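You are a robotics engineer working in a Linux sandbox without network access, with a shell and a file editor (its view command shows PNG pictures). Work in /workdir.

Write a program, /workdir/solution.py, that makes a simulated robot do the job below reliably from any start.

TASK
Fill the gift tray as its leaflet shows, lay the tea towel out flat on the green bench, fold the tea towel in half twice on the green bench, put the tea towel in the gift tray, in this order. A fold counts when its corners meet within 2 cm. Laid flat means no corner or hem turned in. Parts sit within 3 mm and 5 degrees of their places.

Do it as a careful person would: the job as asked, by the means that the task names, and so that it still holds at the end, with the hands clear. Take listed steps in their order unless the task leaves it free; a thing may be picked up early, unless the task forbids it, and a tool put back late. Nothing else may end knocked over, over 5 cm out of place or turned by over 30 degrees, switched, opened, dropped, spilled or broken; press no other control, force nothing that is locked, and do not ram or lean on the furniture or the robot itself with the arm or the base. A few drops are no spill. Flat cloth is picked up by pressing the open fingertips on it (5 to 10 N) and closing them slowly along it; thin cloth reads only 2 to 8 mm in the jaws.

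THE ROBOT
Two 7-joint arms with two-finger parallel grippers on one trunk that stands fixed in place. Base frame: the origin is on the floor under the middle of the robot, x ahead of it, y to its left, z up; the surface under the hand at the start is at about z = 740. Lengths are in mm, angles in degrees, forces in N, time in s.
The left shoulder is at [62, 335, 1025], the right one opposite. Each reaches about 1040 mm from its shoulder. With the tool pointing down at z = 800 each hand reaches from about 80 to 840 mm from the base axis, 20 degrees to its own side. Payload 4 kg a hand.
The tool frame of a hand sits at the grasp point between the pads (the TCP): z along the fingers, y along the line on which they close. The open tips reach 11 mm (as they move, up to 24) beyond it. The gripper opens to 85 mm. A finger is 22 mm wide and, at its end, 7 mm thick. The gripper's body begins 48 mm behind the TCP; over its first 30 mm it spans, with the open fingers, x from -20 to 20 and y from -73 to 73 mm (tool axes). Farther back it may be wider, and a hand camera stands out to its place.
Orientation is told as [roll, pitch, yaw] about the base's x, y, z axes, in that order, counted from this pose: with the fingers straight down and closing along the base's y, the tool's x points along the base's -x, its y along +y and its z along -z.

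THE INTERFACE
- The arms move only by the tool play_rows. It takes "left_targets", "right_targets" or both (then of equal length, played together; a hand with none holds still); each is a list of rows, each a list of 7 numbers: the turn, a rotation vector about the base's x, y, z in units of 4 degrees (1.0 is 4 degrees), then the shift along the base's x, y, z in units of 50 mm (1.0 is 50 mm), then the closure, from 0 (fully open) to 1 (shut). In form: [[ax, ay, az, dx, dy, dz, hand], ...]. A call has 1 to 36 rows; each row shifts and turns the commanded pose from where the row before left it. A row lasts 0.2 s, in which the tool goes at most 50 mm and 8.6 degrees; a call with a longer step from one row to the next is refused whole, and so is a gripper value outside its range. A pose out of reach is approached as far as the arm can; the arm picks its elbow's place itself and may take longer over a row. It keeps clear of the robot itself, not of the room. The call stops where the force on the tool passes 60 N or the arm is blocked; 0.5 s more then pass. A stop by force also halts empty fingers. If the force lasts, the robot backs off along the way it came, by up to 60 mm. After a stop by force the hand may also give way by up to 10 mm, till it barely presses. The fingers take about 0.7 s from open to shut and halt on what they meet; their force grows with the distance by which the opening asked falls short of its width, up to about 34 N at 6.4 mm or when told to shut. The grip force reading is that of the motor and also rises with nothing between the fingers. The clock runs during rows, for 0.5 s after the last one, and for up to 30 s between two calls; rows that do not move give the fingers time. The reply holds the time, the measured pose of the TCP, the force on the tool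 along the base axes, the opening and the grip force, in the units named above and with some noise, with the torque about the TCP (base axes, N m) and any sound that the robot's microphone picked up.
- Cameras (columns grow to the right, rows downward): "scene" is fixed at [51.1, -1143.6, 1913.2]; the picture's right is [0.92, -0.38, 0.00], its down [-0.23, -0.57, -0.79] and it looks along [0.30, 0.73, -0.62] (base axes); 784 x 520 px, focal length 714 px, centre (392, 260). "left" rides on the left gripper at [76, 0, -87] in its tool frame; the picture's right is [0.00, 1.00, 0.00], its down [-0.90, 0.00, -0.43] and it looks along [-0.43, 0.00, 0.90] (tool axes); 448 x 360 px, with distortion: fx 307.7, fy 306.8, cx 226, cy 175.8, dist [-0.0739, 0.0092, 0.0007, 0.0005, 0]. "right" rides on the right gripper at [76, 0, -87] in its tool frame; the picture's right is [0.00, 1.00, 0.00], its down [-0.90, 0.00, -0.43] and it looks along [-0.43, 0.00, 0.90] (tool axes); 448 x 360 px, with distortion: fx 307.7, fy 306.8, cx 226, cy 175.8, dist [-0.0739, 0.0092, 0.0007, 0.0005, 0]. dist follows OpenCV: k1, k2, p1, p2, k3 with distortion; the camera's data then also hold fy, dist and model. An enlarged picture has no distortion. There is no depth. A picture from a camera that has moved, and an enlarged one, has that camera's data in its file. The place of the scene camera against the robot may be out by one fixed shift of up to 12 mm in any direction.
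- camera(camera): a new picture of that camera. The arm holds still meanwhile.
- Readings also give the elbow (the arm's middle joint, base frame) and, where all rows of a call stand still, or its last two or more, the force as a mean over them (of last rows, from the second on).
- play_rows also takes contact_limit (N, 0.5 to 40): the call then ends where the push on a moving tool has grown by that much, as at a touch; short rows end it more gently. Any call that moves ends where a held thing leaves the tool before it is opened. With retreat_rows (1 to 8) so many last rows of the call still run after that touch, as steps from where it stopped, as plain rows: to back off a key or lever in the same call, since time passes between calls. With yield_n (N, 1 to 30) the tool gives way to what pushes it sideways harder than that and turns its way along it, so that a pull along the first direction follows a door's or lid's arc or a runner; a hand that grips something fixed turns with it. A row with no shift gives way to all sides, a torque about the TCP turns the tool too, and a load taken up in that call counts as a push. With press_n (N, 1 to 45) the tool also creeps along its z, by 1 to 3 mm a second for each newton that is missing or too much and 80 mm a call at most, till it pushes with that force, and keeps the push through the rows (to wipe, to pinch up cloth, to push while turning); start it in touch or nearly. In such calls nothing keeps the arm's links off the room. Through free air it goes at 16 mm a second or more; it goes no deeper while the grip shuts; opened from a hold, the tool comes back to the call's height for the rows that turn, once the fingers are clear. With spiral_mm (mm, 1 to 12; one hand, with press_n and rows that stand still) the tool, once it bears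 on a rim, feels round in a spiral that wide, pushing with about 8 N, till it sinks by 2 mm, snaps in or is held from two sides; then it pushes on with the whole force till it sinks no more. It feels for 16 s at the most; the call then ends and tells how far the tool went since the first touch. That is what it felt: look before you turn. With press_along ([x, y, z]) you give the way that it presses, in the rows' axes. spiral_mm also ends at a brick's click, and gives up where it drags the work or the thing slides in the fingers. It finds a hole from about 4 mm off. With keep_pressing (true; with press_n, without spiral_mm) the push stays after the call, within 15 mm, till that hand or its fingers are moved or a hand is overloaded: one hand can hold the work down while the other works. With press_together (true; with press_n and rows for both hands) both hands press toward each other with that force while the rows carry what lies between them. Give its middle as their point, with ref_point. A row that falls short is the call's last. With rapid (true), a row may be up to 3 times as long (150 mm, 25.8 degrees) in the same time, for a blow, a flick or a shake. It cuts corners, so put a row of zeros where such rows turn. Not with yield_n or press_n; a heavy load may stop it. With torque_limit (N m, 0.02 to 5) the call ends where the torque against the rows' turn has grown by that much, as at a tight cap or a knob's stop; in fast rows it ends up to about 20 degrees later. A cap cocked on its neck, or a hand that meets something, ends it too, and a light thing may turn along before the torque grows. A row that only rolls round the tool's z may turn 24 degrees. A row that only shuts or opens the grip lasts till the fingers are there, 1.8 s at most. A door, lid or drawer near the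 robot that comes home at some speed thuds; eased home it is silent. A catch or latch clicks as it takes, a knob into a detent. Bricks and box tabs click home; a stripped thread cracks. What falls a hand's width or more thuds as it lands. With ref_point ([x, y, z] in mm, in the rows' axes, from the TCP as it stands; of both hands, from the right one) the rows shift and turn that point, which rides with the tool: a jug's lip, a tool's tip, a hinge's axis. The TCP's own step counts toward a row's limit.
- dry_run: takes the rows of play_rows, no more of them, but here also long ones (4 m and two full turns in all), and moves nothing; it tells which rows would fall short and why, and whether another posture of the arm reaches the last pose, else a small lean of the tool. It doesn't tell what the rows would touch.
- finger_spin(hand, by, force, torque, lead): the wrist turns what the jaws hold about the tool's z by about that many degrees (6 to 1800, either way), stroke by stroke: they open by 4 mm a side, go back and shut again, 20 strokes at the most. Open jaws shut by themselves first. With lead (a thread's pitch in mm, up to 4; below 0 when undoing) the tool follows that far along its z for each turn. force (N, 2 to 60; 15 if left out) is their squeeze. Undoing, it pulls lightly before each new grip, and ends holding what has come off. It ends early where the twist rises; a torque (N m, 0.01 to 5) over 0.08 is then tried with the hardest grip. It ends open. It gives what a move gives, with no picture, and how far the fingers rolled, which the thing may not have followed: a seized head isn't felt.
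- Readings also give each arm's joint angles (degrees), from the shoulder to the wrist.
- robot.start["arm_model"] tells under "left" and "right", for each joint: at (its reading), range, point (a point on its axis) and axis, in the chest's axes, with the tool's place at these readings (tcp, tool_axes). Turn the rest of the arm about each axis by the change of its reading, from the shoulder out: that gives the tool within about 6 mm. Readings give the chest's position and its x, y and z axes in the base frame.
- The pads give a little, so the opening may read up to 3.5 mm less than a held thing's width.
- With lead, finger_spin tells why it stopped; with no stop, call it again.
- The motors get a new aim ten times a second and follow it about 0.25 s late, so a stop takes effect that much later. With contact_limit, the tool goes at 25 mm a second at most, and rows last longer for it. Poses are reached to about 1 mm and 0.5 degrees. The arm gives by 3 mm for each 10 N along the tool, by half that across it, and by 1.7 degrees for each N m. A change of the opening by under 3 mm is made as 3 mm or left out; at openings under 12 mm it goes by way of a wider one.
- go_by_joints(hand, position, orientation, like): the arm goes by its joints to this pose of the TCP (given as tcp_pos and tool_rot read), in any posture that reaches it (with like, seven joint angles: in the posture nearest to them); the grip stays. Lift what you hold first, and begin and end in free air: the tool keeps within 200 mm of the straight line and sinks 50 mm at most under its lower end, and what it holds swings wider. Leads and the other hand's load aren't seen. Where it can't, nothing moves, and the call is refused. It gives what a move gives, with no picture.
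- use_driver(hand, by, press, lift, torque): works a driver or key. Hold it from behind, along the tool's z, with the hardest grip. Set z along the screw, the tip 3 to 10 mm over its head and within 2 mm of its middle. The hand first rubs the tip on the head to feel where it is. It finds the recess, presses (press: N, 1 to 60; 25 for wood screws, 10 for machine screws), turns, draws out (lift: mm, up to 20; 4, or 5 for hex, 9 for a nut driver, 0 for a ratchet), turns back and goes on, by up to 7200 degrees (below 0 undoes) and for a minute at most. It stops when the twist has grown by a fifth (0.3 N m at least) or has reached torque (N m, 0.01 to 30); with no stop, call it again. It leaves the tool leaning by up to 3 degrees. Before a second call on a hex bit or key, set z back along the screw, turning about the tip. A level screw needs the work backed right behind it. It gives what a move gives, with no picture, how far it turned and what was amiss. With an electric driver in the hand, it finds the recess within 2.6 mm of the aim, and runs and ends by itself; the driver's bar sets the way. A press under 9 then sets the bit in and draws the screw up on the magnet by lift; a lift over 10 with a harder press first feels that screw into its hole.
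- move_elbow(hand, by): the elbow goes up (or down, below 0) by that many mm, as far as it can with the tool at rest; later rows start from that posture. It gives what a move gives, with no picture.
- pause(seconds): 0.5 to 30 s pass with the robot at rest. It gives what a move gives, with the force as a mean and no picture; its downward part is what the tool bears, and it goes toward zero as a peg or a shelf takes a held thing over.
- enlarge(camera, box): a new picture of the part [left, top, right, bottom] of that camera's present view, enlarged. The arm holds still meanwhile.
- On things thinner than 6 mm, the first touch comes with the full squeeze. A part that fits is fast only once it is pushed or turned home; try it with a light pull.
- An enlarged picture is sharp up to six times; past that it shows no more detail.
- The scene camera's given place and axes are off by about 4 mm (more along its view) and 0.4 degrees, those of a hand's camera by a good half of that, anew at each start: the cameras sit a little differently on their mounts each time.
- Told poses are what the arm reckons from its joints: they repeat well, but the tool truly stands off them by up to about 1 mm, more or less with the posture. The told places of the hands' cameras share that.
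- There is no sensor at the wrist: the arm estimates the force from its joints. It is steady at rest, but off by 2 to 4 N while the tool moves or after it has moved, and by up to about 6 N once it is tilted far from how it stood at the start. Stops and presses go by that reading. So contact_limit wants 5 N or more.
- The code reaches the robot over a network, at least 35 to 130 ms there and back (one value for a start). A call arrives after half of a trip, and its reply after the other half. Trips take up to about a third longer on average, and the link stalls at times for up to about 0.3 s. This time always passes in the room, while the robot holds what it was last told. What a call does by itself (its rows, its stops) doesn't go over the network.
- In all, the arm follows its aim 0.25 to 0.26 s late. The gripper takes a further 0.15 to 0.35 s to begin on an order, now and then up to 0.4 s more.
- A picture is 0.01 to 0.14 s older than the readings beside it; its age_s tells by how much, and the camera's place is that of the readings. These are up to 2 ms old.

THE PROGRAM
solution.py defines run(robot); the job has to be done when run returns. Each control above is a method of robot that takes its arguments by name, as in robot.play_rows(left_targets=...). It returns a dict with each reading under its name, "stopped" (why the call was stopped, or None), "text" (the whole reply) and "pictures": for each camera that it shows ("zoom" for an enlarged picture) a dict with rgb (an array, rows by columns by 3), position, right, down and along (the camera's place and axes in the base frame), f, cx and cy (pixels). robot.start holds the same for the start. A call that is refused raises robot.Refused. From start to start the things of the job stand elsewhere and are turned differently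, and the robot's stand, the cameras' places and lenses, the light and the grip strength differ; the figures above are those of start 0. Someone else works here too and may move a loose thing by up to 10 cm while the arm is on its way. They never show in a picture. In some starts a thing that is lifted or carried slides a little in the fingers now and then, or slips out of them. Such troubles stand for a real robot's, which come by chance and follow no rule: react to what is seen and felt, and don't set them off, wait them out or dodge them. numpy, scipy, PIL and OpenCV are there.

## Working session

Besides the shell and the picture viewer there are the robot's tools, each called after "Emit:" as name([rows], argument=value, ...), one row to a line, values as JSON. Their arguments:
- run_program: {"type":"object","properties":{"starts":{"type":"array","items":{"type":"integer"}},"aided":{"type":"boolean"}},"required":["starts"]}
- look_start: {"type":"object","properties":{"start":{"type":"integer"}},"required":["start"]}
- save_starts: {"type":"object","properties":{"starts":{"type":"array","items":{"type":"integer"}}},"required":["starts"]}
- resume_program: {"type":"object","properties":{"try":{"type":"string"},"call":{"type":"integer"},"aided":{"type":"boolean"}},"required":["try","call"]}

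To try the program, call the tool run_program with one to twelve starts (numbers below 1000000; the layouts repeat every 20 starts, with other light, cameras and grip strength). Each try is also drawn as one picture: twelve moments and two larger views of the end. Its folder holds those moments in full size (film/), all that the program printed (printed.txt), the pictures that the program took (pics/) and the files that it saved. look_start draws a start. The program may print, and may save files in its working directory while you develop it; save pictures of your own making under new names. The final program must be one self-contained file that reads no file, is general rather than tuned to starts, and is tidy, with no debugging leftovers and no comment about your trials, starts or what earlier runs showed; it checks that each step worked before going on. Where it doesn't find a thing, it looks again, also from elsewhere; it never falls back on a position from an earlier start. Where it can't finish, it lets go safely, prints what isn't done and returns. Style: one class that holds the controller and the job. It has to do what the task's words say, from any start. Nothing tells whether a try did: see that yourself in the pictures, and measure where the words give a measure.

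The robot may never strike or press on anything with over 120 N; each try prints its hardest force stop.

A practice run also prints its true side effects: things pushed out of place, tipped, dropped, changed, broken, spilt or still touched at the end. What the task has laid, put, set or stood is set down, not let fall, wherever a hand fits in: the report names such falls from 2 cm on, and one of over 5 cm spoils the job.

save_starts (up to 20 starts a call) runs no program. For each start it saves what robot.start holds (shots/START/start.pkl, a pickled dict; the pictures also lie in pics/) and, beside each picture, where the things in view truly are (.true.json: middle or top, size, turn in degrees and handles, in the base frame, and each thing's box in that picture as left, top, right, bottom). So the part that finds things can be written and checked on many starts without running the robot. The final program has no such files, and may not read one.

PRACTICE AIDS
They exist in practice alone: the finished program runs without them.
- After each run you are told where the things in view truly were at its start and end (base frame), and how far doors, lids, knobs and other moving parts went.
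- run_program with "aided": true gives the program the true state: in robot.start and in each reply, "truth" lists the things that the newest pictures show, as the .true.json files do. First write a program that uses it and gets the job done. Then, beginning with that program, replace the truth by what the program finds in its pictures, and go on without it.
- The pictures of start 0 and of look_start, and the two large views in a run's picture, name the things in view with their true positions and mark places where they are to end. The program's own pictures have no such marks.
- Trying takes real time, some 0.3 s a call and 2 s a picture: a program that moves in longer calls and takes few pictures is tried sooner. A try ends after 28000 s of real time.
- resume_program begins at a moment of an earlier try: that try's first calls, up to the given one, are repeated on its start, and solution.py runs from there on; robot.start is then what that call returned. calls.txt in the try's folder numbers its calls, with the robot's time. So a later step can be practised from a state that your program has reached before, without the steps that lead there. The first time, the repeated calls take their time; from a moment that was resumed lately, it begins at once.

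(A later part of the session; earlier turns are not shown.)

```bash
cd /workdir && cat dev/20_arms.py dev/60_towel.py
```

```text
class Failed(Exception):
    """A step that could not be done."""


class GiftTrayJob:
    def __init__(self, robot):
        self.robot = robot
        self.state = robot.start
        self.closure = {hand: 0.0 for hand in HANDS}
        self.mount_error = {hand: np.zeros(3) for hand in HANDS}
        self.bench_tint = {}
        self.grid = MAP_ORIGIN + CELL * np.stack(np.indices(MAP_SHAPE), -1)
        self.places = {}
        self.placed = []
        self.load = np.zeros((0, 3))
        self.clicked = False
        self.tray = None
        self.heights = None
        self.heap = None
        self.front = None
        self.back = None
        self.zone = None
        self.spot = None
        self.steps = []
        self.done = []

    # ------------------------------------------------------------------ moving

    def call(self, control, **arguments):
        reply = getattr(self.robot, control)(**arguments)
        if "left_tcp_pos" in reply:
            self.state = reply
            self.clicked |= any(word in str(reply.get("heard", "")) for word in ("snap", "click"))
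        return reply

    def position(self, hand):
        return np.array(self.state[hand + "_tcp_pos"], float)

    def axes(self, hand):
        return Rotation.from_euler("xyz", self.state[hand + "_tool_rot"], degrees=True).as_matrix() @ DOWN

    def attitude(self, hand):
        return np.array(self.state[hand + "_tool_rot"][::-1], float)

    def opening(self, hand):
        return self.state[hand + "_opening"]

    @staticmethod
    def axes_of(attitude):
        return Rotation.from_euler("xyz", np.asarray(attitude, float)[..., ::-1], degrees=True).as_matrix() @ DOWN

    @staticmethod
    def wrap(angle):
        return (angle + 180.0) % 360.0 - 180.0

    @staticmethod
    def heading(vector):
        return np.degrees(np.arctan2(vector[1], vector[0]))

    @staticmethod
    def direction(angle):
        return np.array([np.cos(np.radians(angle)), np.sin(np.radians(angle))])

    @staticmethod
    def unit(vector):
        return np.asarray(vector, float) / max(np.linalg.norm(vector), 1e-9)

    @staticmethod
    def leftward(vector):
        return np.array([-vector[1], vector[0]], float)

    @staticmethod
    def at(point, height):
        return np.array([point[0], point[1], height], float)

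    @staticmethod
    def other(hand):
        return "right" if hand == "left" else "left"

    def tip(self, hand):
        """Where the shut fingertips are."""
        return self.position(hand) + self.tip_length(0.0) * self.axes(hand)[:, 2]

    def pose(self, tip, attitude, opening=0.0):
        """The pose that has the middle between the fingertips at this point."""
        return np.asarray(tip, float) - self.tip_length(opening) * self.axes_of(attitude)[:, 2], np.asarray(attitude, float)

    def leaning(self, yaw, lean):
        """The attitude of a hand whose wrist leans from over the fingertips; lean is a level vector as long as the angle."""
        turn = Rotation.from_rotvec(self.at(self.leftward(lean), 0.0), degrees=True)
        return (turn * Rotation.from_euler("z", yaw, degrees=True)).as_euler("xyz", degrees=True)[::-1]

    def upright(self, hand):
        """A hand's attitude as the yaw and the lean that leaning takes."""
        axes = self.axes(hand)
        lean = -self.unit(axes[:2, 2]) * np.degrees(np.arccos(min(-axes[2, 2], 1.0)))
        return self.heading(-(self.axes_of(self.leaning(0.0, -lean)) @ DOWN @ axes)[:, 0]), lean

    def free_yaw(self, hand, position, yaw):
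        """The yaw counted from the middle of the range that the last joint has at this place."""
        middle = self.heading(position[:2] - SHOULDER[hand][:2]) + (192.0 if hand == "left" else -192.0)
        return self.wrap(yaw - middle)

    def yaw_change(self, hand, position, yaw):
        """The turn that leads to this yaw at this place and keeps the last joint in its range."""
        here, now = self.position(hand), self.attitude(hand)[0]
        swing = self.wrap(self.heading(position[:2] - SHOULDER[hand][:2]) - self.heading(here[:2] - SHOULDER[hand][:2]))
        joint = self.state[hand + "_joint angles"][6] * (-1.0 if hand == "left" else 1.0)
        turns = self.wrap(yaw - now) + np.array([0.0, -360.0, 360.0])
        return turns[np.argmin(np.maximum(np.abs(joint + turns - swing), 160.0) + 0.01 * np.abs(turns))]

    def reaches(self, hand, position, attitude):
        """Whether the arm has this pose well within its range."""
        wrist = position - WRIST * self.axes_of(attitude)[:, 2] - SHOULDER[hand]
        return 258.0 < np.linalg.norm(wrist) < 715.0 and abs(self.free_yaw(hand, position, attitude[0])) < 145.0

    def play(self, paths, still=0, **options):
        """Takes each hand through its list of (position, attitude) poses, one pose a row."""
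        rows = {}
        for hand, path in paths.items():
            position, axes, rows[hand] = self.position(hand), self.axes(hand), []
            for target, attitude in path:
                turned = self.axes_of(attitude)
                turn = np.degrees(Rotation.from_matrix(turned @ axes.T).as_rotvec())
                rows[hand].append([*(turn / 4.0), *((target - position) / 50.0), self.closure[hand]])
                position, axes = target, turned
            rows[hand] += [[0.0] * 6 + [self.closure[hand]]] * still
        return self.play_rows(rows, **options)

    def play_rows(self, rows, **options):
        count = len(next(iter(rows.values())))
        size = int(np.ceil(count / np.ceil(count / 36)))
        for first in range(0, count, size):
            targets = {hand + "_targets": np.array(part[first:first + size], float).tolist() for hand, part in rows.items()}
            reply = self.call("play_rows", **targets, **options)
            if reply["stopped"]:
                break
        return reply

    def move(self, goals, step=45.0, still=0, **options):
        """Moves the hands together on straight lines; a goal is (position, attitude), None keeps either."""
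        spans, count = {}, 1
        for hand, (position, attitude) in goals.items():
            here, now = self.position(hand), self.attitude(hand)
            position = here if position is None else np.asarray(position, float)
            turn = np.zeros(3)
            if attitude is not None:
                turn = np.array([self.yaw_change(hand, position, attitude[0]), *(np.array(attitude[1:]) - now[1:])])
            spans[hand] = here, position - here, now, turn
            sweep = np.hypot(abs(turn[0]) + 0.5 * abs(turn[2]), np.abs(turn[1:]).sum())
            count = max(count, int(np.ceil(max(np.linalg.norm(position - here) / step, sweep / 8.0))))
        parts = np.arange(1, count + 1) / count
        paths = {hand: [(here + part * shift, now + part * turn) for part in parts] for hand, (here, shift, now, turn) in spans.items()}
        return self.play(paths, still, **options)

    def go(self, hand, position=None, attitude=None, **options):
        return self.move({hand: (position, attitude)}, **options)

    def shift(self, hand, by, **options):
        return self.go(hand, self.position(hand) + by, **options)

    def settle(self, *hands):
        return self.play({hand: [] for hand in hands}, still=2)

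    def set_opening(self, hands, width, rows=1):
        """Takes the fingers to this width, in as many rows."""
        target = float(np.clip(1.0 - width / FULL_OPENING, 0.0, 1.0))
        steps = {hand: np.linspace(1.0 - min(self.opening(hand) / FULL_OPENING, 1.0), target, rows + 1)[1:] for hand in hands}
        self.closure.update({hand: target for hand in hands})
        return self.play_rows({hand: [[0.0] * 6 + [value] for value in steps[hand]] for hand in hands})

    # ------------------------------------------------------------------ seeing the towel

    def plan_bench(self):
        """Finds the free stretch of the bench and the place on it where the towel is folded."""
        x, y = self.grid[:, 0, 0], self.grid[0, :, 1]
        free = self.largest((self.heights[(x > self.front) & (x < 580)] == BENCH).all(axis=0) & (y > -470) & (y < 240))
        self.zone = y[free].min(), y[free].max()
        if self.zone[1] - self.zone[0] < LENGTH + 50.0:
            raise Failed("there is no room for the towel on the bench")
        middle = np.clip(-135.0, self.zone[0] + LENGTH / 2 + 50.0, self.zone[1] - LENGTH / 2 - 60.0)
        self.back = x[np.argmax((self.heights[:, np.abs(y - middle) < LENGTH / 2 + 10.0] > BENCH).any(axis=1) & (x > 580) | (x > 700))]
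        self.spot = np.array([max(min(self.back - 200.0, 455.0), self.front + 25.0 + WIDTH / 2), middle])
        self.note('R zone', np.array(self.zone), self.spot, self.back)  #DBG

    def view_towel(self):
        """Looks down on the towel with both hands, and over the whole bench if it is not wholly in view."""
        self.rise(900.0)
        self.closure = dict.fromkeys(HANDS, 0.0)
        pictures = []
        for x, apart in ((450.0, 190.0), (370.0, 260.0)):
            self.move({hand: ((x, self.spot[1] + 70.0 * (self.steps[-1:] == ["fold"]) + apart * side, 1120.0), (-90.0 * side, 8.0, 0.0)) for hand, side in SIDE.items()}, still=2)
            pictures += [self.picture(hand) for hand in HANDS]
            shape = self.shape_of(pictures, whole=True)
            if shape is not None:
                return shape
        shape = self.shape_of(pictures + self.survey())
        if shape is None:
            raise Failed("the tea towel was not found")
        return shape

    def shape_of(self, pictures, height=BENCH + 3.0, whole=False):
        tints, seen = self.from_above(pictures, height)
        mask = ndimage.binary_fill_holes(self.towel_mask(tints, seen))
        self.debug_shape(pictures, tints, seen, mask)  #DBG
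        if not mask.any() or whole and (ndimage.binary_dilation(mask) & ~seen).sum() > 10:
            return None
        mask = self.largest(ndimage.binary_erosion(mask, self.disc(CELL)) | self.is_red(tints) & mask)
        points = self.grid[mask & ~ndimage.binary_erosion(mask)]
        box = cv2.boxPoints(cv2.minAreaRect(points.astype(np.float32)))
        left = max((self.unit(side) for side in box - np.roll(box, 1, axis=0)), key=lambda way: way[1])
        ahead = -self.leftward(left)
        corners = np.array([self.extreme(points, way) for way in (left - ahead, left + ahead, ahead - left, -left - ahead)])
        slopes = np.stack(np.gradient(cv2.GaussianBlur(tints[..., 0], (0, 0), 0.7)), -1)
        return Shape(mask, points, slopes * ndimage.binary_erosion(mask, self.disc(6))[..., None], corners, left, ahead)

    def extreme(self, points, way):
        """Where the points reach farthest in a direction."""
        way = self.unit(way)
        reach = points @ way
        point = points[reach > reach.max() - 2.0].mean(axis=0)
        return point + (reach.max() - point @ way) * way

    def squared(self, shape):
        """The corners in which straight lines along the outline's sides meet; a curled tip does not shift them."""
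        corners = shape.corners.copy()
        for ends in ([0, 1], [1, 2], [2, 3], [3, 0]):
            first, second = shape.corners[ends]
            side = second - first
            normal = self.leftward(self.unit(side))
            along, off = (shape.points - first) @ side / (side @ side), (shape.points - first) @ normal
            keep = (np.abs(along - 0.5) < 0.4) & (np.abs(off) < 25.0)
            if keep.sum() > 10:
                corners[ends] += np.outer(np.polyval(np.polyfit(along[keep], off[keep], 1), [0.0, 1.0]), normal)
        return corners

    def stripes_along(self, shape, region, way):
        """The share of the pattern in a region that runs in this direction."""
        slopes = shape.stripes[region]
        return ((slopes @ self.leftward(way)) ** 2).sum() / ((slopes ** 2).sum() + 1e-3)

    def corner_angle(self, shape, point, radius=24.0):
        return 360.0 * shape.mask[np.linalg.norm(self.grid - point, axis=-1) < radius].mean()

    def is_folded(self, shape, folds, slack=0.0):
        """Whether the towel lies as a clean rectangle of the size that it has after so many folds.

        A turned hem makes the outline smaller, a layer that lies off the others makes it larger.
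        """
        least, most, blunt = OUTLINES[folds]
        a, b, c, d = shape.corners
        if np.abs(np.linalg.norm([[a - d, b - a], [b - c, c - d]], axis=-1) - least).max() > 70.0:
            return False
        a, b, c, d = corners = self.squared(shape)
        sides = np.linalg.norm([[a - d, b - a], [b - c, c - d]], axis=-1)
        gaps = np.linalg.norm(corners - shape.corners, axis=1)
        filled = shape.mask.sum() * CELL ** 2 / cv2.contourArea(corners.astype(np.float32))
        way = shape.ahead if folds else shape.left
        stripes = [self.stripes_along(shape, np.linalg.norm(self.grid - corner, axis=-1) < 75.0, way) for corner in corners]
        self.note('R folded?', folds, sides.ravel().round(), 'gaps', gaps.round(), round(filled, 3), np.array(stripes).round(2).tolist())  #DBG
        return bool((sides > np.array(least) - slack).all() and (sides < most).all() and gaps.max() < blunt + slack and 0.96 < filled < 1.05 and min(stripes) > 0.8)

    def tips_of(self, shape):
        hull = cv2.convexHull(shape.points.astype(np.float32))
        return cv2.approxPolyDP(hull, 7.0, True)[:, 0].astype(float)

    def best_tips(self, shape, point):
        """The outline's tips, those first that are far from a point and as sharp as a corner."""
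        return sorted(self.tips_of(shape), key=lambda tip: 1.5 * max(self.corner_angle(shape, tip) - 100.0, 0.0) - np.linalg.norm(tip - point))

    def find_hems(self, shape):
        """The long hems that lie uppermost, the best first: each as its left and right end and the way into the cloth."""
        tips, middle, options = self.tips_of(shape), self.grid[shape.mask].mean(axis=0), []
        for first, second in itertools.permutations(tips, 2):
            length, along = np.linalg.norm(first - second), self.unit(first - second)
            if along[1] > 0.3 and LENGTH - 90 < length < LENGTH + 20:
                inward = self.leftward(along) * np.sign(self.leftward(along) @ (middle - first))
                depth, way = (self.grid - second) @ inward, (self.grid - second) @ along
                band = (depth > 10) & (depth < 70) & (way > 30) & (way < length - 30)
                covered, striped = shape.mask[band].mean(), self.stripes_along(shape, band, along)
                clear_end = max(self.stripes_along(shape, band & part, along) for part in (way < 130, way > length - 130))
                blunt = sum(max(self.corner_angle(shape, end) - 100.0, 0.0) for end in (first, second))
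                self.note('hem?', first, second, round(length), round(covered, 2), round(striped, 2), round(clear_end, 2), round(blunt), round(depth[shape.mask].max()))  #DBG
                if covered > 0.7 and (striped > 0.7 or clear_end > 0.85 and blunt < 30.0) and depth[shape.mask].max() > 0.65 * WIDTH:
                    merit = striped - abs(length - LENGTH) / 150 - blunt / 200 + 0.25 * inward[0]
                    options.append((merit, (first, second, inward)))
        return [hem for _, hem in sorted(options, key=lambda option: -option[0])]

    def find_corner(self, hand, grip, reach):
        """The grip with its corner seen anew from close by; on a hem, in line with the edge where the fingers meet it."""
        picture = self.picture(hand)
        grid = grip.corner + np.stack(np.mgrid[-150:151, -150:151], -1)
        tints, seen = self.from_above([picture], BENCH + 3.0, grid)
        mask = self.towel_mask(tints, seen, 1.0, 200.0)
        points = grid[ndimage.binary_erosion(mask) | self.is_red(tints) & mask] - grip.corner
        close = points[np.linalg.norm(points, axis=1) < reach + 20.0]
        shift = self.extreme(close, grip.outward) if len(close) else np.full(2, 999.0)
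        if grip.depth and len(close):
            end = (close @ grip.outward)[close @ grip.across < (close @ grip.across).min() + grip.depth].max()
            depths = points[np.abs(points @ grip.outward - end + grip.inset + 4.0) < 12.0] @ grip.across
            shift = end * grip.outward + depths[depths > -reach - 20.0].min(initial=999.0) * grip.across
        self.debug_corner(picture, grip.corner, grip.corner + shift if len(close) else None)  #DBG
        if np.linalg.norm(shift) > reach:
            raise Failed("the towel was moved")
        return grip._replace(corner=grip.corner + shift)
```

```bash
cd /workdir && cat dev/40_room.py && python3 tools/seq.py 087 | cut -c1-260 | head -150; cat tools/seq.py tools/offs.py
```

```text
    # ------------------------------------------------------------------ keeping clear

    def outline(self, opening):
        """Points on the outside of a hand, its wrist and the part that it carries, in the tool frame."""
        half, tip = opening / 2, self.tip_length(opening)
        points = [[x, side * y, z] for side in (-1, 1) for x, y, z in (
            (11, half, tip), (-11, half, tip), (11, half + 8, tip), (-11, half + 8, tip), (0, half + 14, tip - 6),
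            (17, half + 33, tip - 42), (-17, half + 33, tip - 42), (17, 70, -62), (-17, 70, -62), (0, 75, -90),
            (20, 12, -48), (-20, 12, -48), (-56, 20, -82), (-56, 20, -120), (68, 16, -94), (93, 16, -82),
            (101, 16, -103), (83, 48, -140))]
        for back, radius in ((105, 40), (200, 40), (310, 52)):
            points += [[*(radius * self.direction(angle)), -back] for angle in range(0, 360, 45)]
        return np.vstack([points, self.load])

    def obstacles(self, near, skip=(), towel=True):
        """What stands around a place, as columns (x, y, top)."""
        heights = np.maximum(self.heights, BENCH + self.heap) if towel else self.heights.copy()
        for name, top in self.places.items():
            if name not in skip:
                inside = np.linalg.norm(self.grid - top[:2], axis=-1) < PARTS[name].radius + 2
                heights[inside] = np.maximum(heights[inside], top[2])
        grid, heights = self.grid[::2, ::2], ndimage.maximum_filter(heights, 2)[::2, ::2]
        keep = (heights > BENCH + 1) & (np.linalg.norm(grid - near[:2], axis=-1) < 230)
        return np.vstack([np.column_stack([grid[keep], heights[keep]]), [near[0], near[1], 0.0]]).astype(np.float32)

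    def clearance(self, columns, position, attitude, opening):
        points = (position + self.outline(opening) @ self.axes_of(attitude).T).astype(np.float32)
        gaps = points[:, None] - columns[columns[:, 2] > points[:, 2].min() - 40]
        gaps[..., 2] = np.maximum(gaps[..., 2], 0.0)
        return float(np.sqrt((gaps ** 2).sum(axis=-1).min(initial=1600.0)))

    def best_attitude(self, hand, point, reach, opening, tilts, skip=(), prefer=90.0):
        """The (merit, attitude) that leaves most room when the spot at reach along the fingers is at the point."""
        columns, options = self.obstacles(point, skip), [(-np.inf, None)]
        for tilt in tilts:
            for yaw in range(0, 360, 10):
                attitude = np.array([yaw, tilt, 0.0])
                position = point - reach * self.axes_of(attitude)[:, 2]
                if self.reaches(hand, position, attitude) and self.reaches(hand, position + 100 * UP, attitude):
                    room = min(self.clearance(columns, position, attitude, opening), 14.0)
                    options.append((room - 0.02 * abs(self.wrap(yaw - prefer)) - 0.2 * abs(tilt), attitude))
        return max(options, key=lambda option: option[0])

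    def rise(self, height=930.0):
        """Lifts whichever hands are lower than this, straight up."""
        low = {hand: (self.at(self.position(hand), height), None) for hand in HANDS if self.position(hand)[2] < height - 5}
        if low:
            self.move(low)

    def raise_elbow(self, limit=-8.0):
        """Keeps the left elbow from sinking outward to the wall."""
        for _ in range(2):
            if self.state["left_joint angles"][2] < limit:
                self.call("move_elbow", hand="left", by=120)
            limit -= 15.0

    def travel(self, hand, position, attitude, still=0, skip=()):
        """Goes up, across and down to a pose, by way of the bench's middle where the straight way is tight."""
        here, now = self.position(hand), self.attitude(hand)
        turn = np.array([self.yaw_change(hand, position, attitude[0]), attitude[1] - now[1], attitude[2] - now[2]])
        routes = []
        for lift in (0.0, 20.0, 40.0, 70.0, 110.0):
            level = max(here[2], position[2]) + lift
            start, end = (self.at(here, level), now), (self.at(position, level), now + turn)
            middle = self.at(np.clip((here[:2] + position[:2]) / 2, (400, -200), (480, 220)), level)
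            routes += [[start, end], [start, (middle, now), (middle, now + turn), end]]
        rooms = []
        for route in routes:
            rooms.append(min(self.room_along(hand, first, second, skip) for first, second in zip(route, route[1:])))
            if rooms[-1] > 8.0:
                break
        self.note('travel', hand, position, attitude, np.array(rooms))  #DBG
        stops = [*routes[int(np.argmax(np.array(rooms) - 0.3 * np.arange(len(rooms))))], (position, attitude)]
        stops = [stop for stop, before in zip(stops, [(here, now)] + stops)
                 if np.linalg.norm(stop[0] - before[0]) + np.abs(self.wrap(stop[1] - before[1])).sum() > 0.5] or stops[-1:]
        for number, stop in enumerate(stops, 1):
            reply = self.go(hand, *stop, still=still if number == len(stops) else 0)
            if reply["stopped"]:
                return False
        return True

    def room_along(self, hand, first, second, skip):
        count = 2 + int(np.linalg.norm(second[0] - first[0]) / 40 + abs(second[1][0] - first[1][0]) / 20)
        room = np.inf
        for part in np.linspace(0.0, 1.0, count):
            position, attitude = (a + part * (b - a) for a, b in zip(first, second))
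            wrist = np.linalg.norm(position - WRIST * self.axes_of(attitude)[:, 2] - SHOULDER[hand])
            room = min(room, wrist - 245.0, self.clearance(self.obstacles(position, skip), position, attitude, self.opening(hand)))
        return room
087_start136 
  [032 0.2 [99,175,79,192,242,108]] f-1: P[2.5] t313 P[3.2] S459
  [036 0.59 [272,269,412,414,511,190]] f-1: way 0 near P[2.0,2.0] S380
  [041 0.99 [294,290,432,419,526,506]] fs:
  [044 0.98 [295,293,427,428,526,511]] f0: P[0.0,2.0] !in the fingers
  [049 0.96 [295,288,401,423,519,490]] f-1: way 0 near !for the fingers
  [052 0.96 [295,288,401,423,519,490]] f-1: way 0 near (again) P[2.0,2.8] S380
  [057 0.98 [281,294,436,417,521,507]] fs:
  [060 0.99 [291,294,430,432,522,520]] f0: P[0.0,0.0] !in the fingers
  [065 0.96 [294,281,432,420,515,513]] f-1: way 0 near P[2.0,2.0] S383
  [070 0.99 [290,295,435,426,521,520]] fs:
  [073 1.0 [294,294,433,431,527,519]] f0: P[0.0,0.5] !in the fingers
  [078 0.92 [295,286,356,430,510,463]] f-1: P[2.5] t357 P[2.8] S460
  [082 0.58 [275,268,425,423,515,207]] f-1: way 0 near P[2.0,2.0] S383
  [087 0.99 [288,296,434,424,524,514]] fs:
  [090 1.0 [292,296,431,434,529,517]] f0: P[1.2,2.0] S266
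  [105 0.51 [291,295,16,15,283,303]] f1: (again) P[5.2,2.8]
  [120 0.27 [3,26,23,12,13,26]] f-1: P[4.0] !on the bench real time 3047 END [123 0.1 [12,51,27,18,26,38]]
087_start137 
  [032 0.22 [94,195,94,229,281,87]] f-1: P[2.0] t242 P[3.2] t184 (again) P[2.8] t264 P[4.4] t277 P[2.8] S459
  [042 0.59 [268,145,407,395,491,257]] f-1: way 0 near !towel was moved
  [044 0.59 [268,145,407,395,491,257]] f-1: way 0 near !towel was moved
  [046 0.59 [268,145,407,395,491,257]] f-1: way 0 near P[2.4,2.4] S385
  [051 0.99 [283,297,437,412,527,500]] fs:
  [054 0.99 [287,292,432,425,530,504]] f0: P[2.0,2.4] S265
  [069 0.51 [292,282,13,7,287,287]] f1: P[0.0,0.0] !in the fingers
  [077 0.51 [292,282,13,7,287,287]] f1: P[2.0,4.0]
  [090 0.27 [13,10,4,5,8,15]] f2: P[16.0] real time 3076 END [098 0.23 [131,35,5,113,34,134]]
087_start138 
  [032 0.22 [89,200,102,235,291,57]] f-1: P[3.0] t238 P[2.7] t355 P[2.3] S461
  [038 0.55 [268,232,431,430,509,243]] f-1: way 0 near (again) P[0.0,1.9] !in the fingers
  [043 0.58 [267,243,429,424,507,232]] f-1: way 0 near (again) P[1.9,9.5] S384
  [048 0.89 [232,279,435,419,519,473]] f-1: way 0 near P[2.3,1.9] S385
  [053 0.98 [286,283,419,430,520,502]] fs:
  [056 0.99 [294,293,432,424,528,510]] f0: (again) P[1.5,1.9] S265
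  [071 0.5 [284,297,5,11,292,289]] f1: P[3.4,8.4]
  [086 0.27 [24,89,5,90,84,22]] f2: P[6.1] real time 2245 END [094 0.25 [18,245,19,272,258,37]]
087_start139 
  [034 0.23 [107,135,178,224,273,186]] f-1: P[2.0] t283 P[3.6] t265 P[2.4] t307 P[2.8] S458
  [042 0.58 [276,207,419,384,503,206]] f-1: way 0 near P[2.0,2.0] S374
  [047 0.97 [284,289,432,398,510,498]] fs:
  [050 0.99 [284,293,428,423,523,506]] f0: P[2.0,2.0] S266
  [065 0.5 [296,285,3,17,283,297]] f1: P[0.0,2.0] !in the fingers
  [072 0.49 [287,258,20,17,274,270]] f1: P[5.2,3.6]
  [085 0.27 [30,12,17,13,18,17]] f2: P[11.6] real time 2359 END [093 0.24 [37,19,21,16,21,30]]
087_start140 
  [034 0.2 [83,151,128,193,244,135]] f-1: P[1.9] t325 P[2.7] S459
  [038 0.53 [246,271,389,424,507,194]] f-1: way 0 near P[2.7,1.9] S385
  [043 0.95 [292,271,432,418,524,495]] fs:
  [046 0.97 [294,287,427,424,526,504]] f0: P[2.7,1.9] S258
  [061 0.5 [294,290,15,30,277,308]] f-1: P[3.0] t74 (again) (again) P[3.0] !on the bench
  [068 0.23 [127,56,39,153,38,97]] f-1: P[4.6] !on the bench
  [071 0.18 [180,20,26,178,13,160]] f-1: P[7.2] !on the bench
  [074 0.17 [168,10,27,153,21,144]] f-1: P[7.2] !on the bench real time 3044 END [076 0.1 [183,136,58,273,94,152]]
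087_start141 
  [032 0.25 [97,243,85,238,319,71]] f-1: P[1.5] t316 P[2.9] S459
  [036 0.59 [283,258,413,414,513,191]] f-1: way 0 near P[6.5,2.5] S383
  [041 1.0 [296,291,432,424,525,512]] fs:
  [044 1.0 [295,291,430,432,525,518]] f0: P[2.5,2.1] S262
  [059 0.5 [292,286,5,15,285,293]] f1: P[2.1,6.8]
  [074 0.25 [25,11,19,14,14,17]] f-1: P[4.4] !on the bench
  [078 0.21 [124,63,56,7,117,70]] f-1: P[3.2] t249 P[3.6] t228 (again) P[3.2] t246 P[3.6] t246 P[12.7] S411
  [088 0.43 [91,93,418,401,373,427]] f-1: P[2.5] t174 P[8.7] t286 P[2.9] t287 P[3.6] t289 P[7.6] S460 real time 3902 END [096 0.2 [246,222,243,279,37,388]]
087_start142 
  [033 0.22 [105,169,101,202,250,129]] f-1: P[2.0] t311 P[3.2] S461
  [037 0.6 [289,270,421,414,499,193]] f-1: way 0 near P[2.9,1.2] !in the fingers
  [042 0.26 [277,181,184,275,153,102]] f-1: P[2.3] t202 (again) (again) P[3.5] t246 P[3.5] t193 P[3.2] t322 P[12.8] S460
  [052 0.59 [275,230,418,404,495,214]] f-1: way 0 near (again) P[2.0,2.9] S383
  [057 0.87 [230,248,432,411,486,481]] f-1: way 0 near P[2.3,2.0] S385
  [062 0.88 [222,248,420,435,486,489]] f-1: way 0 near P[2.9,2.3] S385
  [067 0.97 [292,292,434,416,521,511]] fs:
  [070 1.0 [295,293,433,432,527,519]] f0: P[4.9,2.9] S264 real time 3102 END [070 1.0 [295,293,433,432,527,519]]
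087_start143 
  [032 0.29 [86,118,263,218,275,242]] f-1: P[2.4] t224 P[2.8] t172 (again) P[3.1] t259 (again) P[3.8] t282 P[11.9] S459
  [042 0.55 [244,102,348,414,272,437]] f-1: way 0 near P[2.4,2.4] S387 !in the fingers
  [048 0.28 [61,211,279,305,319,230]] f-1: (again) P[3.1] t298 P[2.4] t342 (again) P[3.5] S457
  [054 0.59 [274,197,422,418,513,242]] f-1: way 0 near (again) P[2.1,2.4] S370
  [059 0.86 [196,293,435,429,510,478]] f-1: way 0 near P[1.8,2.4] S381
  [064 0.99 [291,292,431,418,521,509]] fs:
  [067 1.0 [290,295,432,433,528,516]] f0: (again) P[1.8,1.8] S268 !in the fingers real time 3020 END [067 1.0 [290,295,432,433,528,516]]
087_start147 
  [034 0.21 [55,228,72,245,280,85]] f-1: P[2.9] t224 P[2.9] t211 P[1.9] t335 P[2.9] S459
  [042 0.61 [273,269,432,421,512,211]] f-1: way 0 near (again) P[3.5,2.4] S381
  [047 0.99 [296,289,429,424,522,513]] fs:
  [050 0.99 [295,289,429,428,527,511]] f0: P[1.6,1.6] S265
  [065 0.51 [290,284,22,16,285,290]] f1: P[0.0,0.0] !in the fingers
  [072 0.51 [290,284,22,16,285,290]] f1: P[4.8,1.9]
  [085 0.27 [17,14,34,16,19,25]] f2: P[6.1] real time 2350 END [093 0.24 [19,5,26,20,26,23]]
087_start149 
  [033 0.25 [91,136,176,193,254,169]] f-1: P[2.5] t302 P[2.5] t267 P[3.2] t329 P[2.5] S459
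  [041 0.62 [242,287,405,426,511,203]] f-1: way 0 near P[2.0,2.5] S386
  [046 0.94 [281,252,431,416,514,486]] f-1: way 0 far P[2.5,3.5] S383
  [052 0.94 [288,255,432,415,512,494]] fs:
  [055 0.96 [286,274,429,422,518,500]] f-1: way 0 far (again) P[2.0,2.8] S385
  [061 1.0 [290,292,429,422,522,509]] fs:
  [065 1.0 [292,292,427,428,523,512]] f0: P[2.0,2.5] S265 !in the fingers
  [074 0.51 [291,275,33,19,287,282]] f1: P[2.8,2.5]
  [087 0.27 [10,28,35,17,12,43]] f2: P[11.2] real time 2742 END [095 0.26 [23,19,41,19,22,32]]
087_start151 
  [032 0.23 [80,210,96,233,290,91]] f-1: P[2.3] t248 (again) P[3.7] t136 (again) P[4.4] !on the bench
  [039 0.2 [98,130,180,95,83,96]] f-1: P[3.7] t156 P[2.8] t326 P[2.8] S459
  [045 0.43 [229,246,298,424,518,181]] f-1: way 0 near P[2.1,2.8] S385
  [050 0.78 [232,166,434,408,485,443]] f-1: way 0 near P[2.3,2.1] S384
  [055 0.98 [283,293,425,426,523,504]] fs:
  [058 1.0 [291,295,432,420,528,506]] f0: P[2.1,2.1] S262
  [073 0.52 [292,297,6,4,293,296]] f1: P[3.7,5.3]
  [088 0.26 [20,25,6,14,19,23]] f2: P[9.2] real time 3214 END [096 0.25 [10,31,8,21,23,13]]
087_start153 
  [032 0.2 [79,167,136,232,281,131]] f-1: P[3.3] t221 P[2.9] t188 P[2.9] t279 P[2.9] t233 (again) P[4.0] t258 P[3.3] S430
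  [044 0.55 [179,269,395,403,459,244]] f-1: way 0 near P[2.4,2.9] S385
  [049 0.49 [144,226,418,311,443,277]] f-1: way 0 near (again) P[2.0,2.9] S386
  [054 0.51 [215,214,405,417,417,295]] f-1: way 0 near !towel was moved
  [056 0.51 [215,214,405,417,417,295]] f-1: way 0 near !towel was moved
  [058 0.51 [215,214,405,417,417,295]] f-1: way 0 near P[2.0,3.5] S386
  [063 0.53 [207,278,413,419,412,281]] f-1: way 0 near P[2.0,2.9] S386
  [068 0.55 [197,279,404,417,408,279]] f-1: way 0 far !towel was moved
  [070 0.55 [197,279,404,417,408,279]] f-1: way 0 near (again) P[2.0,2.0] S385
  [075 0.6 [154,277,427,421,485,290]] f-1: way 0 near (again) P[2.4,1.5] S386 real time 3110 END [075 0.6 [154,277,427,421,485,290]]
#!/usr/bin/env python3
"""seq.py RUN [starts...]: one compact line per towel step"""
import sys,re,glob
run=sys.argv[1]; ds=[f'runs/{run}_start{s}' for s in sys.argv[2:]] or sorted(glob.glob(f'runs/{run}_*'))
for d in ds:
    out=[]; cur=''; last=''; img=''
    for l in open(d+'/log.txt'):
        l=l.strip()
        if l.startswith('# saved') and 'shape' in l: img=l.split()[2][:3]
        if not l.startswith('# R ') and 'real time' not in l: continue
        w=l[4:]
        if w.startswith('view'):
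            m=re.search(r'open (\S+) top (\d+) d (.*)',w); last=f'{img} {m[1]} {m[3]}' if m else img
        elif w.startswith('STATE'):
            out.append(cur); p=w.split(); cur=f'  [{last}] f{p[4]}:'
        elif w.startswith('pinched'): cur+=' P'+re.search(r'\[[^\]]*\]',w)[0].replace(' ','')
        elif w.startswith('tail'): cur+=' t'+w.split()[-1]
        elif w.startswith('stretched'): cur+=' S'+w.split()[1]
        elif w.startswith('way'): cur+=' '+w
        elif w.startswith('again'): cur+=' (again)'
        elif w.startswith('TROUBLE'): cur+=' !'+' '.join(w.split()[-3:])
        elif w.startswith('style'): cur+=w
        elif 'real time' in l: cur+=' '+l[2:]
    out.append(cur+f' END [{last}]'); print(d[5:],'\n'.join(out))
#!/usr/bin/env python3
"""offs.py RUN: true corner offsets through the folds"""
import sys,re,glob,json,numpy as np
np.set_printoptions(suppress=True,linewidth=200)
run=sys.argv[1]; ds=[f'runs/{run}_start{s}' for s in sys.argv[2:]] or sorted(glob.glob(f'runs/{run}_*'))
for d in ds:
    st=None
    for l in open(d+'/log.txt'):
        if not l.startswith('# R '): continue
        w=l[4:].strip()
        if w.startswith('STATE'): st=w.split()[4]; print(d[-3:],'--- state',st) if st in '012' else 0; continue
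        m=re.search(r'TRUE (\[\[.*?\]\])',w)
        if not m or st not in ('0','1','2'): continue
        c=np.array(json.loads(m[1])); tag=w.split()[0]
        if tag in('stretched',): continue
        if st=='0':
            if tag=='pinched': print('   pinched',re.search(r'\[[^\]]*\]',w)[0]); continue
            pairs=[(0,3),(1,2)]; pairs.sort(key=lambda p:-c[p[0],1])
            out=[]
            for p in pairs:
                a,b=sorted(p,key=lambda i:c[i,2]) if 0 else p
                out.append(f'{c[a].tolist()} +{(c[b]-c[a]).tolist()}')
            print('  ',tag.ljust(8),'   '.join(out))
        else:
            print('  ',tag.ljust(8),(re.search(r'\[[^\]]*\]',w)[0] if tag=='pinched' else ''),c.tolist())
```

```bash
cd /workdir && python3 tools/offs.py 087 137 139 141 147 149 151 136 138 140| cut -c1-150; python3 tools/offs.py 088; grep -h 'R meet' runs/088_start7/log.txt; grep -h 'R STATE' runs/087_start139/log.txt runs/087_start151/log.txt; grep -h 'real time' runs/087_*/log.txt | tr '\n' ' '; for d in runs/087_*; do grep -o '^\[[0-9]* t[0-9]*' $d/log.txt | tail -1; done | tr '\n' ' '
```

```text
137 --- state 0
   pinched [2.0, 2.4]
   down     [361, 86, 741] +[23, 0, 15]   [345, -205, 750] +[36, 12, -4]
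   free     [362, 87, 741] +[4, -4, 6]   [340, -205, 743] +[24, 11, 0]
   ironed   [348, 81, 741] +[0, -5, 5]   [317, -209, 741] +[12, 4, 2]
   view     [348, 81, 741] +[0, -5, 5]   [317, -209, 741] +[12, 4, 2]
137 --- state 1
   pinched  [0.0, 0.0] [[317, -209, 741], [348, 81, 741], [348, 76, 746], [329, -205, 743]]
   view      [[317, -209, 741], [348, 81, 741], [348, 76, 746], [329, -205, 743]]
   view      [[317, -209, 741], [348, 81, 741], [348, 76, 746], [329, -205, 743]]
137 --- state 1
   pinched  [2.0, 4.0] [[330, -180, 758], [357, 69, 741], [356, 64, 746], [344, -182, 754]]
   down      [[355, 40, 771], [356, 90, 741], [355, 87, 747], [369, 36, 765]]
   opened    [[360, 43, 772], [356, 90, 741], [355, 87, 747], [377, 38, 781]]
   free      [[356, 70, 755], [355, 91, 741], [355, 87, 747], [373, 73, 760]]
   ironed    [[358, 93, 751], [354, 101, 741], [355, 98, 745], [362, 94, 751]]
   view      [[358, 93, 751], [354, 101, 741], [355, 98, 745], [362, 94, 751]]
137 --- state 2
   pinched  [16.0] [[392, 73, 760], [407, 76, 745], [406, 79, 743], [392, 73, 753]]
   behind    [[418, 67, 807], [433, 70, 793], [432, 74, 791], [416, 66, 801]]
   packet    [[513, 43, 1025], [526, 47, 1008], [525, 51, 1006], [510, 42, 1019]]
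   down      [[435, 509, 770], [515, 426, 752], [454, 520, 753], [434, 506, 762]]
   free      [[411, 509, 751], [512, 426, 751], [444, 516, 748], [409, 512, 747]]
   view      [[411, 509, 751], [512, 426, 751], [444, 516, 748], [409, 512, 747]]
   END       [[411, 509, 751], [512, 426, 751], [444, 516, 748], [409, 512, 747]]
139 --- state 0
   pinched [2.0, 2.0]
   down     [374, 90, 741] +[29, -8, 1]   [374, -206, 744] +[22, 11, 2]
   free     [377, 90, 741] +[21, -9, 3]   [368, -204, 744] +[17, 9, -1]
   ironed   [364, 95, 741] +[-11, -12, 5]   [345, -200, 741] +[2, -2, 1]
   view     [364, 95, 741] +[-11, -12, 5]   [345, -200, 741] +[2, -2, 1]
139 --- state 1
   pinched  [0.0, 2.0] [[345, -180, 740], [364, 95, 741], [353, 83, 746], [357, -169, 741]]
   view      [[341, -191, 741], [364, 95, 741], [353, 83, 746], [352, -175, 743]]
139 --- state 1
   pinched  [5.2, 3.6] [[350, -150, 742], [364, 94, 741], [353, 83, 746], [354, -152, 775]]
   down      [[358, 50, 756], [365, 99, 741], [355, 88, 749], [363, 64, 786]]
   opened    [[355, 38, 760], [365, 100, 741], [355, 90, 747], [370, 61, 789]]
   free      [[359, 58, 768], [365, 101, 741], [356, 91, 746], [365, 92, 759]]
   ironed    [[357, 91, 757], [365, 115, 741], [357, 105, 745], [362, 107, 756]]
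   view      [[357, 91, 757], [365, 115, 741], [357, 105, 745], [362, 107, 756]]
139 --- state 2
   pinched  [11.6] [[414, 85, 754], [416, 102, 743], [415, 95, 745], [401, 95, 756]]
   behind    [[441, 84, 801], [444, 103, 787], [443, 94, 793], [430, 96, 805]]
   packet    [[537, 80, 1016], [535, 100, 1000], [536, 90, 1008], [527, 92, 1023]]
   down      [[447, 331, 761], [444, 349, 745], [446, 341, 754], [433, 341, 765]]
   free      [[414, 326, 747], [441, 351, 745], [429, 341, 745], [413, 345, 755]]
   view      [[414, 326, 747], [441, 351, 745], [429, 341, 745], [413, 345, 755]]
   END       [[414, 326, 747], [441, 351, 745], [429, 341, 745], [413, 345, 755]]
141 --- state 0
   pinched [2.5, 2.1]
   down     [402, 112, 744] +[14, -7, 20]   [391, -184, 741] +[23, 10, 5]
   free     [402, 112, 744] +[7, -9, 15]   [384, -182, 741] +[13, 8, 2]
   ironed   [372, 100, 743] +[-9, -7, 9]   [362, -192, 741] +[5, -1, 2]
   view     [372, 100, 743] +[-9, -7, 9]   [362, -192, 741] +[5, -1, 2]
141 --- state 1
   pinched  [2.1, 6.8] [[364, -153, 746], [372, 96, 743], [363, 89, 752], [381, -152, 756]]
   down      [[359, 44, 756], [373, 100, 743], [365, 93, 753], [376, 50, 764]]
   opened    [[363, 36, 759], [373, 100, 743], [364, 93, 752], [380, 47, 772]]
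   free      [[363, 76, 760], [372, 100, 741], [363, 93, 750], [377, 86, 759]]
   ironed    [[367, 91, 750], [379, 111, 741], [369, 105, 749], [377, 105, 757]]
   view      [[367, 91, 750], [379, 111, 741], [369, 105, 749], [377, 105, 757]]
147 --- state 0
   pinched [1.6, 1.6]
   down     [346, 67, 744] +[37, -6, 19]   [337, -223, 741] +[36, 13, 24]
   free     [347, 69, 745] +[20, -5, 10]   [336, -223, 741] +[23, 8, 15]
   ironed   [339, 75, 745] +[13, -7, 5]   [313, -214, 741] +[18, -1, 12]
   view     [339, 75, 745] +[13, -7, 5]   [313, -214, 741] +[18, -1, 12]
147 --- state 1
   pinched  [0.0, 0.0] [[313, -214, 741], [339, 75, 745], [352, 68, 750], [331, -215, 753]]
   view      [[313, -214, 741], [339, 75, 745], [352, 68, 750], [331, -215, 753]]
147 --- state 1
   pinched  [4.8, 1.9] [[331, -172, 741], [343, 70, 745], [355, 62, 750], [340, -205, 758]]
   down      [[351, 22, 754], [340, 74, 745], [354, 66, 752], [370, -3, 782]]
   opened    [[339, 14, 761], [340, 73, 745], [354, 66, 752], [372, 11, 788]]
   free      [[337, 47, 757], [340, 73, 745], [354, 67, 750], [365, 74, 743]]
   ironed    [[343, 81, 754], [346, 95, 744], [360, 88, 748], [371, 96, 743]]
   view      [[343, 81, 754], [346, 95, 744], [360, 88, 748], [371, 96, 743]]
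147 --- state 2
   pinched  [6.1] [[396, 72, 750], [391, 71, 741], [407, 77, 774], [411, 85, 777]]
   behind    [[424, 72, 796], [419, 72, 785], [435, 75, 820], [438, 83, 822]]
   packet    [[518, 65, 1012], [510, 66, 1003], [534, 68, 1033], [538, 76, 1034]]
   down      [[392, 401, 758], [388, 402, 746], [403, 405, 782], [407, 410, 787]]
   free      [[350, 411, 749], [369, 412, 745], [369, 426, 759], [365, 428, 761]]
   view      [[350, 411, 749], [369, 412, 745], [369, 426, 759], [365, 428, 761]]
   END       [[350, 411, 749], [369, 412, 745], [369, 426, 759], [365, 428, 761]]
149 --- state 0
   pinched [2.0, 2.5]
   view     [297, 43, 741] +[18, -5, 5]   [295, -248, 741] +[31, 11, 2]
149 --- state 1
   pinched  [2.8, 2.5] [[299, -216, 741], [305, 37, 741], [323, 31, 746], [328, -228, 741]]
   down      [[300, -29, 754], [304, 40, 741], [320, 36, 748], [345, -31, 753]]
   opened    [[303, -33, 745], [304, 40, 741], [320, 36, 748], [344, -29, 750]]
   free      [[303, -31, 745], [304, 40, 741], [320, 36, 748], [339, -19, 751]]
   ironed    [[295, 50, 749], [290, 47, 741], [306, 47, 746], [328, 61, 756]]
   view      [[295, 50, 749], [290, 47, 741], [306, 47, 746], [328, 61, 756]]
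149 --- state 2
   pinched  [11.2] [[339, 45, 755], [341, 44, 745], [347, 45, 766], [361, 59, 763]]
   behind    [[371, 48, 803], [371, 47, 790], [376, 46, 814], [392, 55, 804]]
   packet    [[467, 54, 1018], [462, 52, 1006], [475, 52, 1026], [489, 60, 1013]]
   down      [[386, 451, 771], [385, 450, 759], [392, 449, 782], [408, 459, 773]]
   free      [[334, 454, 749], [355, 446, 745], [353, 461, 757], [369, 465, 767]]
   view      [[334, 454, 749], [355, 446, 745], [353, 461, 757], [369, 465, 767]]
   END       [[334, 454, 749], [355, 446, 745], [353, 461, 757], [369, 465, 767]]
151 --- state 0
   pinched [2.1, 2.1]
   down     [395, 57, 742] +[-24, 9, -1]   [410, -225, 747] +[-30, -6, 0]
   free     [399, 57, 743] +[-28, 6, -2]   [380, -225, 747] +[-7, -5, -2]
   ironed   [349, 62, 742] +[4, 4, -1]   [360, -230, 744] +[-3, -1, -2]
   view     [349, 62, 742] +[4, 4, -1]   [360, -230, 744] +[-3, -1, -2]
151 --- state 1
   pinched  [3.7, 5.3] [[364, 56, 742], [362, -195, 743], [360, -197, 741], [367, 60, 741]]
   down      [[364, 57, 742], [367, 9, 759], [364, 6, 756], [367, 62, 741]]
   opened    [[364, 57, 742], [379, 4, 769], [368, 0, 758], [367, 62, 741]]
   free      [[364, 58, 742], [369, 40, 763], [360, 34, 757], [367, 62, 741]]
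   ironed    [[369, 78, 742], [371, 72, 761], [361, 65, 754], [372, 83, 741]]
   view      [[369, 78, 742], [371, 72, 761], [361, 65, 754], [372, 83, 741]]
151 --- state 2
   pinched  [9.2] [[425, 73, 752], [424, 75, 759], [423, 62, 753], [425, 75, 744]]
   behind    [[454, 72, 797], [451, 74, 804], [450, 61, 799], [455, 73, 786]]
   packet    [[548, 68, 1010], [547, 70, 1019], [545, 57, 1014], [546, 70, 999]]
   down      [[501, 413, 757], [498, 415, 764], [497, 403, 760], [501, 413, 747]]
   free      [[468, 417, 745], [462, 420, 752], [448, 405, 747], [473, 423, 746]]
   view      [[468, 417, 745], [462, 420, 752], [448, 405, 747], [473, 423, 746]]
   END       [[468, 417, 745], [462, 420, 752], [448, 405, 747], [473, 423, 746]]
136 --- state 0
   pinched [0.0, 2.0]
   view     [317, -351, 745] +[13, 401, -4]   [612, -351, 741] +[5, 423, 0]
136 --- state 0
   pinched [0.0, 0.0]
   view     [606, -328, 741] +[-11, 420, 0]   [312, -338, 742] +[2, 432, 1]
136 --- state 0
   pinched [0.0, 0.5]
   view     [623, -288, 741] +[-72, 424, 0]   [330, -324, 741] +[-44, 353, 0]
136 --- state 0
   pinched [1.2, 2.0]
   down     [385, 118, 758] +[-25, 6, -15]   [382, -156, 763] +[-19, -17, -22]
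   free     [374, 118, 753] +[-15, 6, -11]   [369, -161, 759] +[-6, -12, -18]
   ironed   [331, 148, 752] +[-7, -8, -11]   [332, -143, 751] +[4, -12, -10]
   view     [331, 148, 752] +[-7, -8, -11]   [332, -143, 751] +[4, -12, -10]
136 --- state 1
   pinched  [5.2, 2.8] [[339, -112, 777], [328, 143, 752], [320, 135, 741], [345, -110, 741]]
   down      [[331, 112, 787], [320, 141, 752], [313, 132, 743], [338, 97, 756]]
   opened    [[333, 117, 787], [320, 141, 753], [313, 133, 743], [340, 94, 764]]
   free      [[320, 139, 746], [319, 143, 745], [313, 133, 741], [330, 113, 766]]
   ironed    [[320, 163, 745], [318, 164, 743], [313, 153, 741], [322, 147, 807]]
   view      [[319, 166, 745], [317, 167, 743], [311, 157, 741], [329, 150, 759]]
138 --- state 0
   pinched [1.5, 1.9]
   down     [383, 89, 763] +[-19, 0, -22]   [398, -191, 746] +[-24, -17, 0]
   free     [366, 87, 747] +[-1, 3, -6]   [383, -192, 744] +[-18, -14, 0]
   ironed   [340, 83, 742] +[1, 5, -1]   [354, -201, 744] +[-7, -8, -2]
   view     [340, 83, 742] +[1, 5, -1]   [354, -201, 744] +[-7, -8, -2]
138 --- state 1
   pinched  [3.4, 8.4] [[339, 79, 742], [360, -170, 759], [362, -166, 756], [340, 84, 741]]
   down      [[335, 75, 742], [355, 39, 782], [377, 5, 745], [335, 80, 741]]
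   opened    [[335, 75, 742], [362, 40, 793], [377, 5, 745], [335, 80, 741]]
   free      [[335, 74, 742], [353, 87, 753], [377, 5, 745], [335, 79, 741]]
   ironed    [[330, 73, 742], [346, 87, 753], [377, 3, 746], [330, 78, 741]]
   view      [[330, 73, 742], [346, 87, 753], [377, 3, 746], [330, 78, 741]]
138 --- state 2
   pinched  [6.1] [[391, 84, 747], [381, 82, 771], [399, 10, 768], [392, 85, 741]]
   behind    [[416, 90, 793], [407, 87, 817], [434, 11, 815], [417, 91, 786]]
   packet    [[507, 112, 1006], [503, 110, 1032], [637, 18, 854], [505, 112, 998]]
   down      [[368, 474, 752], [357, 473, 776], [530, 306, 777], [369, 475, 745]]
   free      [[331, 465, 745], [313, 464, 746], [530, 303, 776], [350, 466, 745]]
   view      [[331, 465, 745], [313, 464, 746], [530, 303, 776], [350, 466, 745]]
   END       [[331, 465, 745], [313, 464, 746], [530, 303, 776], [350, 466, 745]]
140 --- state 0
   pinched [2.7, 1.9]
   down     [382, 121, 742] +[28, -7, 15]   [369, -168, 741] +[27, 2, 4]
   free     [383, 122, 741] +[0, -5, 16]   [369, -168, 741] +[5, 5, 3]
   ironed   [358, 138, 741] +[-24, -17, 6]   [343, -156, 741] +[-7, -13, 0]
   view     [358, 138, 741] +[-24, -17, 6]   [343, -156, 741] +[-7, -13, 0]
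rt7 --- state 0
   pinched [2.9, 2.4]
   down     [407, 83, 747] +[-43, 7, -6]   [414, -184, 748] +[-32, -20, 3]
   free     [395, 88, 743] +[-32, 3, -2]   [410, -189, 743] +[-28, -15, 8]
   ironed   [353, 82, 742] +[-8, -2, -1]   [388, -205, 744] +[-25, -9, 11]
   view     [353, 82, 742] +[-8, -2, -1]   [388, -205, 744] +[-25, -9, 11]
rt7 --- state 1
   pinched  [4.0, 13.9] [[380, -173, 743], [349, 74, 742], [341, 72, 741], [369, -174, 763]]
   down      [[369, 29, 754], [347, 66, 742], [339, 64, 741], [357, 37, 772]]
   free      [[364, 41, 763], [345, 66, 744], [339, 65, 741], [346, 55, 771]]
   ironed    [[366, 80, 753], [344, 78, 744], [338, 76, 741], [340, 73, 747]]
   view      [[366, 80, 753], [344, 78, 744], [338, 76, 741], [340, 73, 747]]
rt7 --- state 2
   pinched  [10.8] [[404, 85, 775], [391, 75, 751], [398, 76, 743], [386, 74, 763]]
   behind    [[437, 89, 818], [414, 77, 795], [422, 80, 785], [415, 78, 809]]
   packet    [[538, 97, 1029], [508, 86, 1011], [512, 88, 1000], [513, 87, 1027]]
   down      [[418, 408, 780], [391, 404, 753], [398, 404, 745], [391, 403, 770]]
   free      [[372, 412, 763], [376, 412, 746], [375, 412, 745], [372, 402, 745]]
   ironed    [[353, 421, 745], [371, 415, 746], [374, 416, 745], [335, 402, 745]]
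   view      [[353, 421, 745], [371, 415, 746], [374, 416, 745], [335, 402, 745]]
   END       [[353, 421, 745], [371, 415, 746], [374, 416, 745], [335, 402, 745]]
# R meet [[375.0, 88.0], [375.0, -209.0]] [-52.  14.] [-51.   9.]
# R meet [[375.0, 88.0], [375.0, -211.0]] [-25.   3.] [-25.  -5.]
# R meet [[375.0, 89.0], [375.0, -204.0]] [-9.  5.] [-10.   3.]
# R meet [[370.0, 89.0], [378.0, -188.0]] [-5.  2.] [ 2. 16.]
# R meet [[340.0, 80.0], [559.0, 94.0]] [-12.  49.] [ 3. 50.]
# R meet [[340.0, 79.0], [559.0, 92.0]] [-8. 10.] [ 7. 11.]
# R meet [[340.0, 80.0], [558.0, 92.0]] [-7.  5.] [7. 5.]
# R meet [[338.0, 74.0], [558.0, 90.0]] [-8. -5.] [ 7. -2.]
# R STATE 181 214 folds -1 []
# R STATE 252 383 folds -1 ['diagonal']
# R STATE 277 424 folds s ['diagonal', 'hem', 'smooth']
# R STATE 289 443 folds 0 ['diagonal', 'hem', 'smooth']
# R STATE 336 516 folds 1 ['hem', 'smooth', 'fold']
# R STATE 351 540 folds 1 ['fold', 'fold', 'trouble']
# R STATE 394 593 folds 2 ['fold', 'trouble', 'fold']
# R STATE 162 190 folds -1 []
# R STATE 224 350 folds -1 ['diagonal', 'trouble']
# R STATE 280 501 folds -1 ['diagonal', 'trouble', 'diagonal']
# R STATE 305 544 folds -1 ['trouble', 'diagonal', 'hem']
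# R STATE 330 582 folds s ['hem', 'hem', 'smooth']
# R STATE 341 597 folds 0 ['hem', 'hem', 'smooth']
# R STATE 388 674 folds 1 ['hem', 'smooth', 'fold']
# R STATE 431 729 folds 2 ['smooth', 'fold', 'fold']
# real time 3047 # real time 3076 # real time 2245 # real time 2359 # real time 3044 # real time 3902 # real time 3102 # real time 3020 # real time 2350 # real time 2742 # real time 3214 # real time 3110 [548 t829 [441 t700 [419 t614 [426 t639 [404 t683 [526 t949 [443 t762 [418 t730 [418 t622 [460 t687 [465 t782 [445 t785 
```

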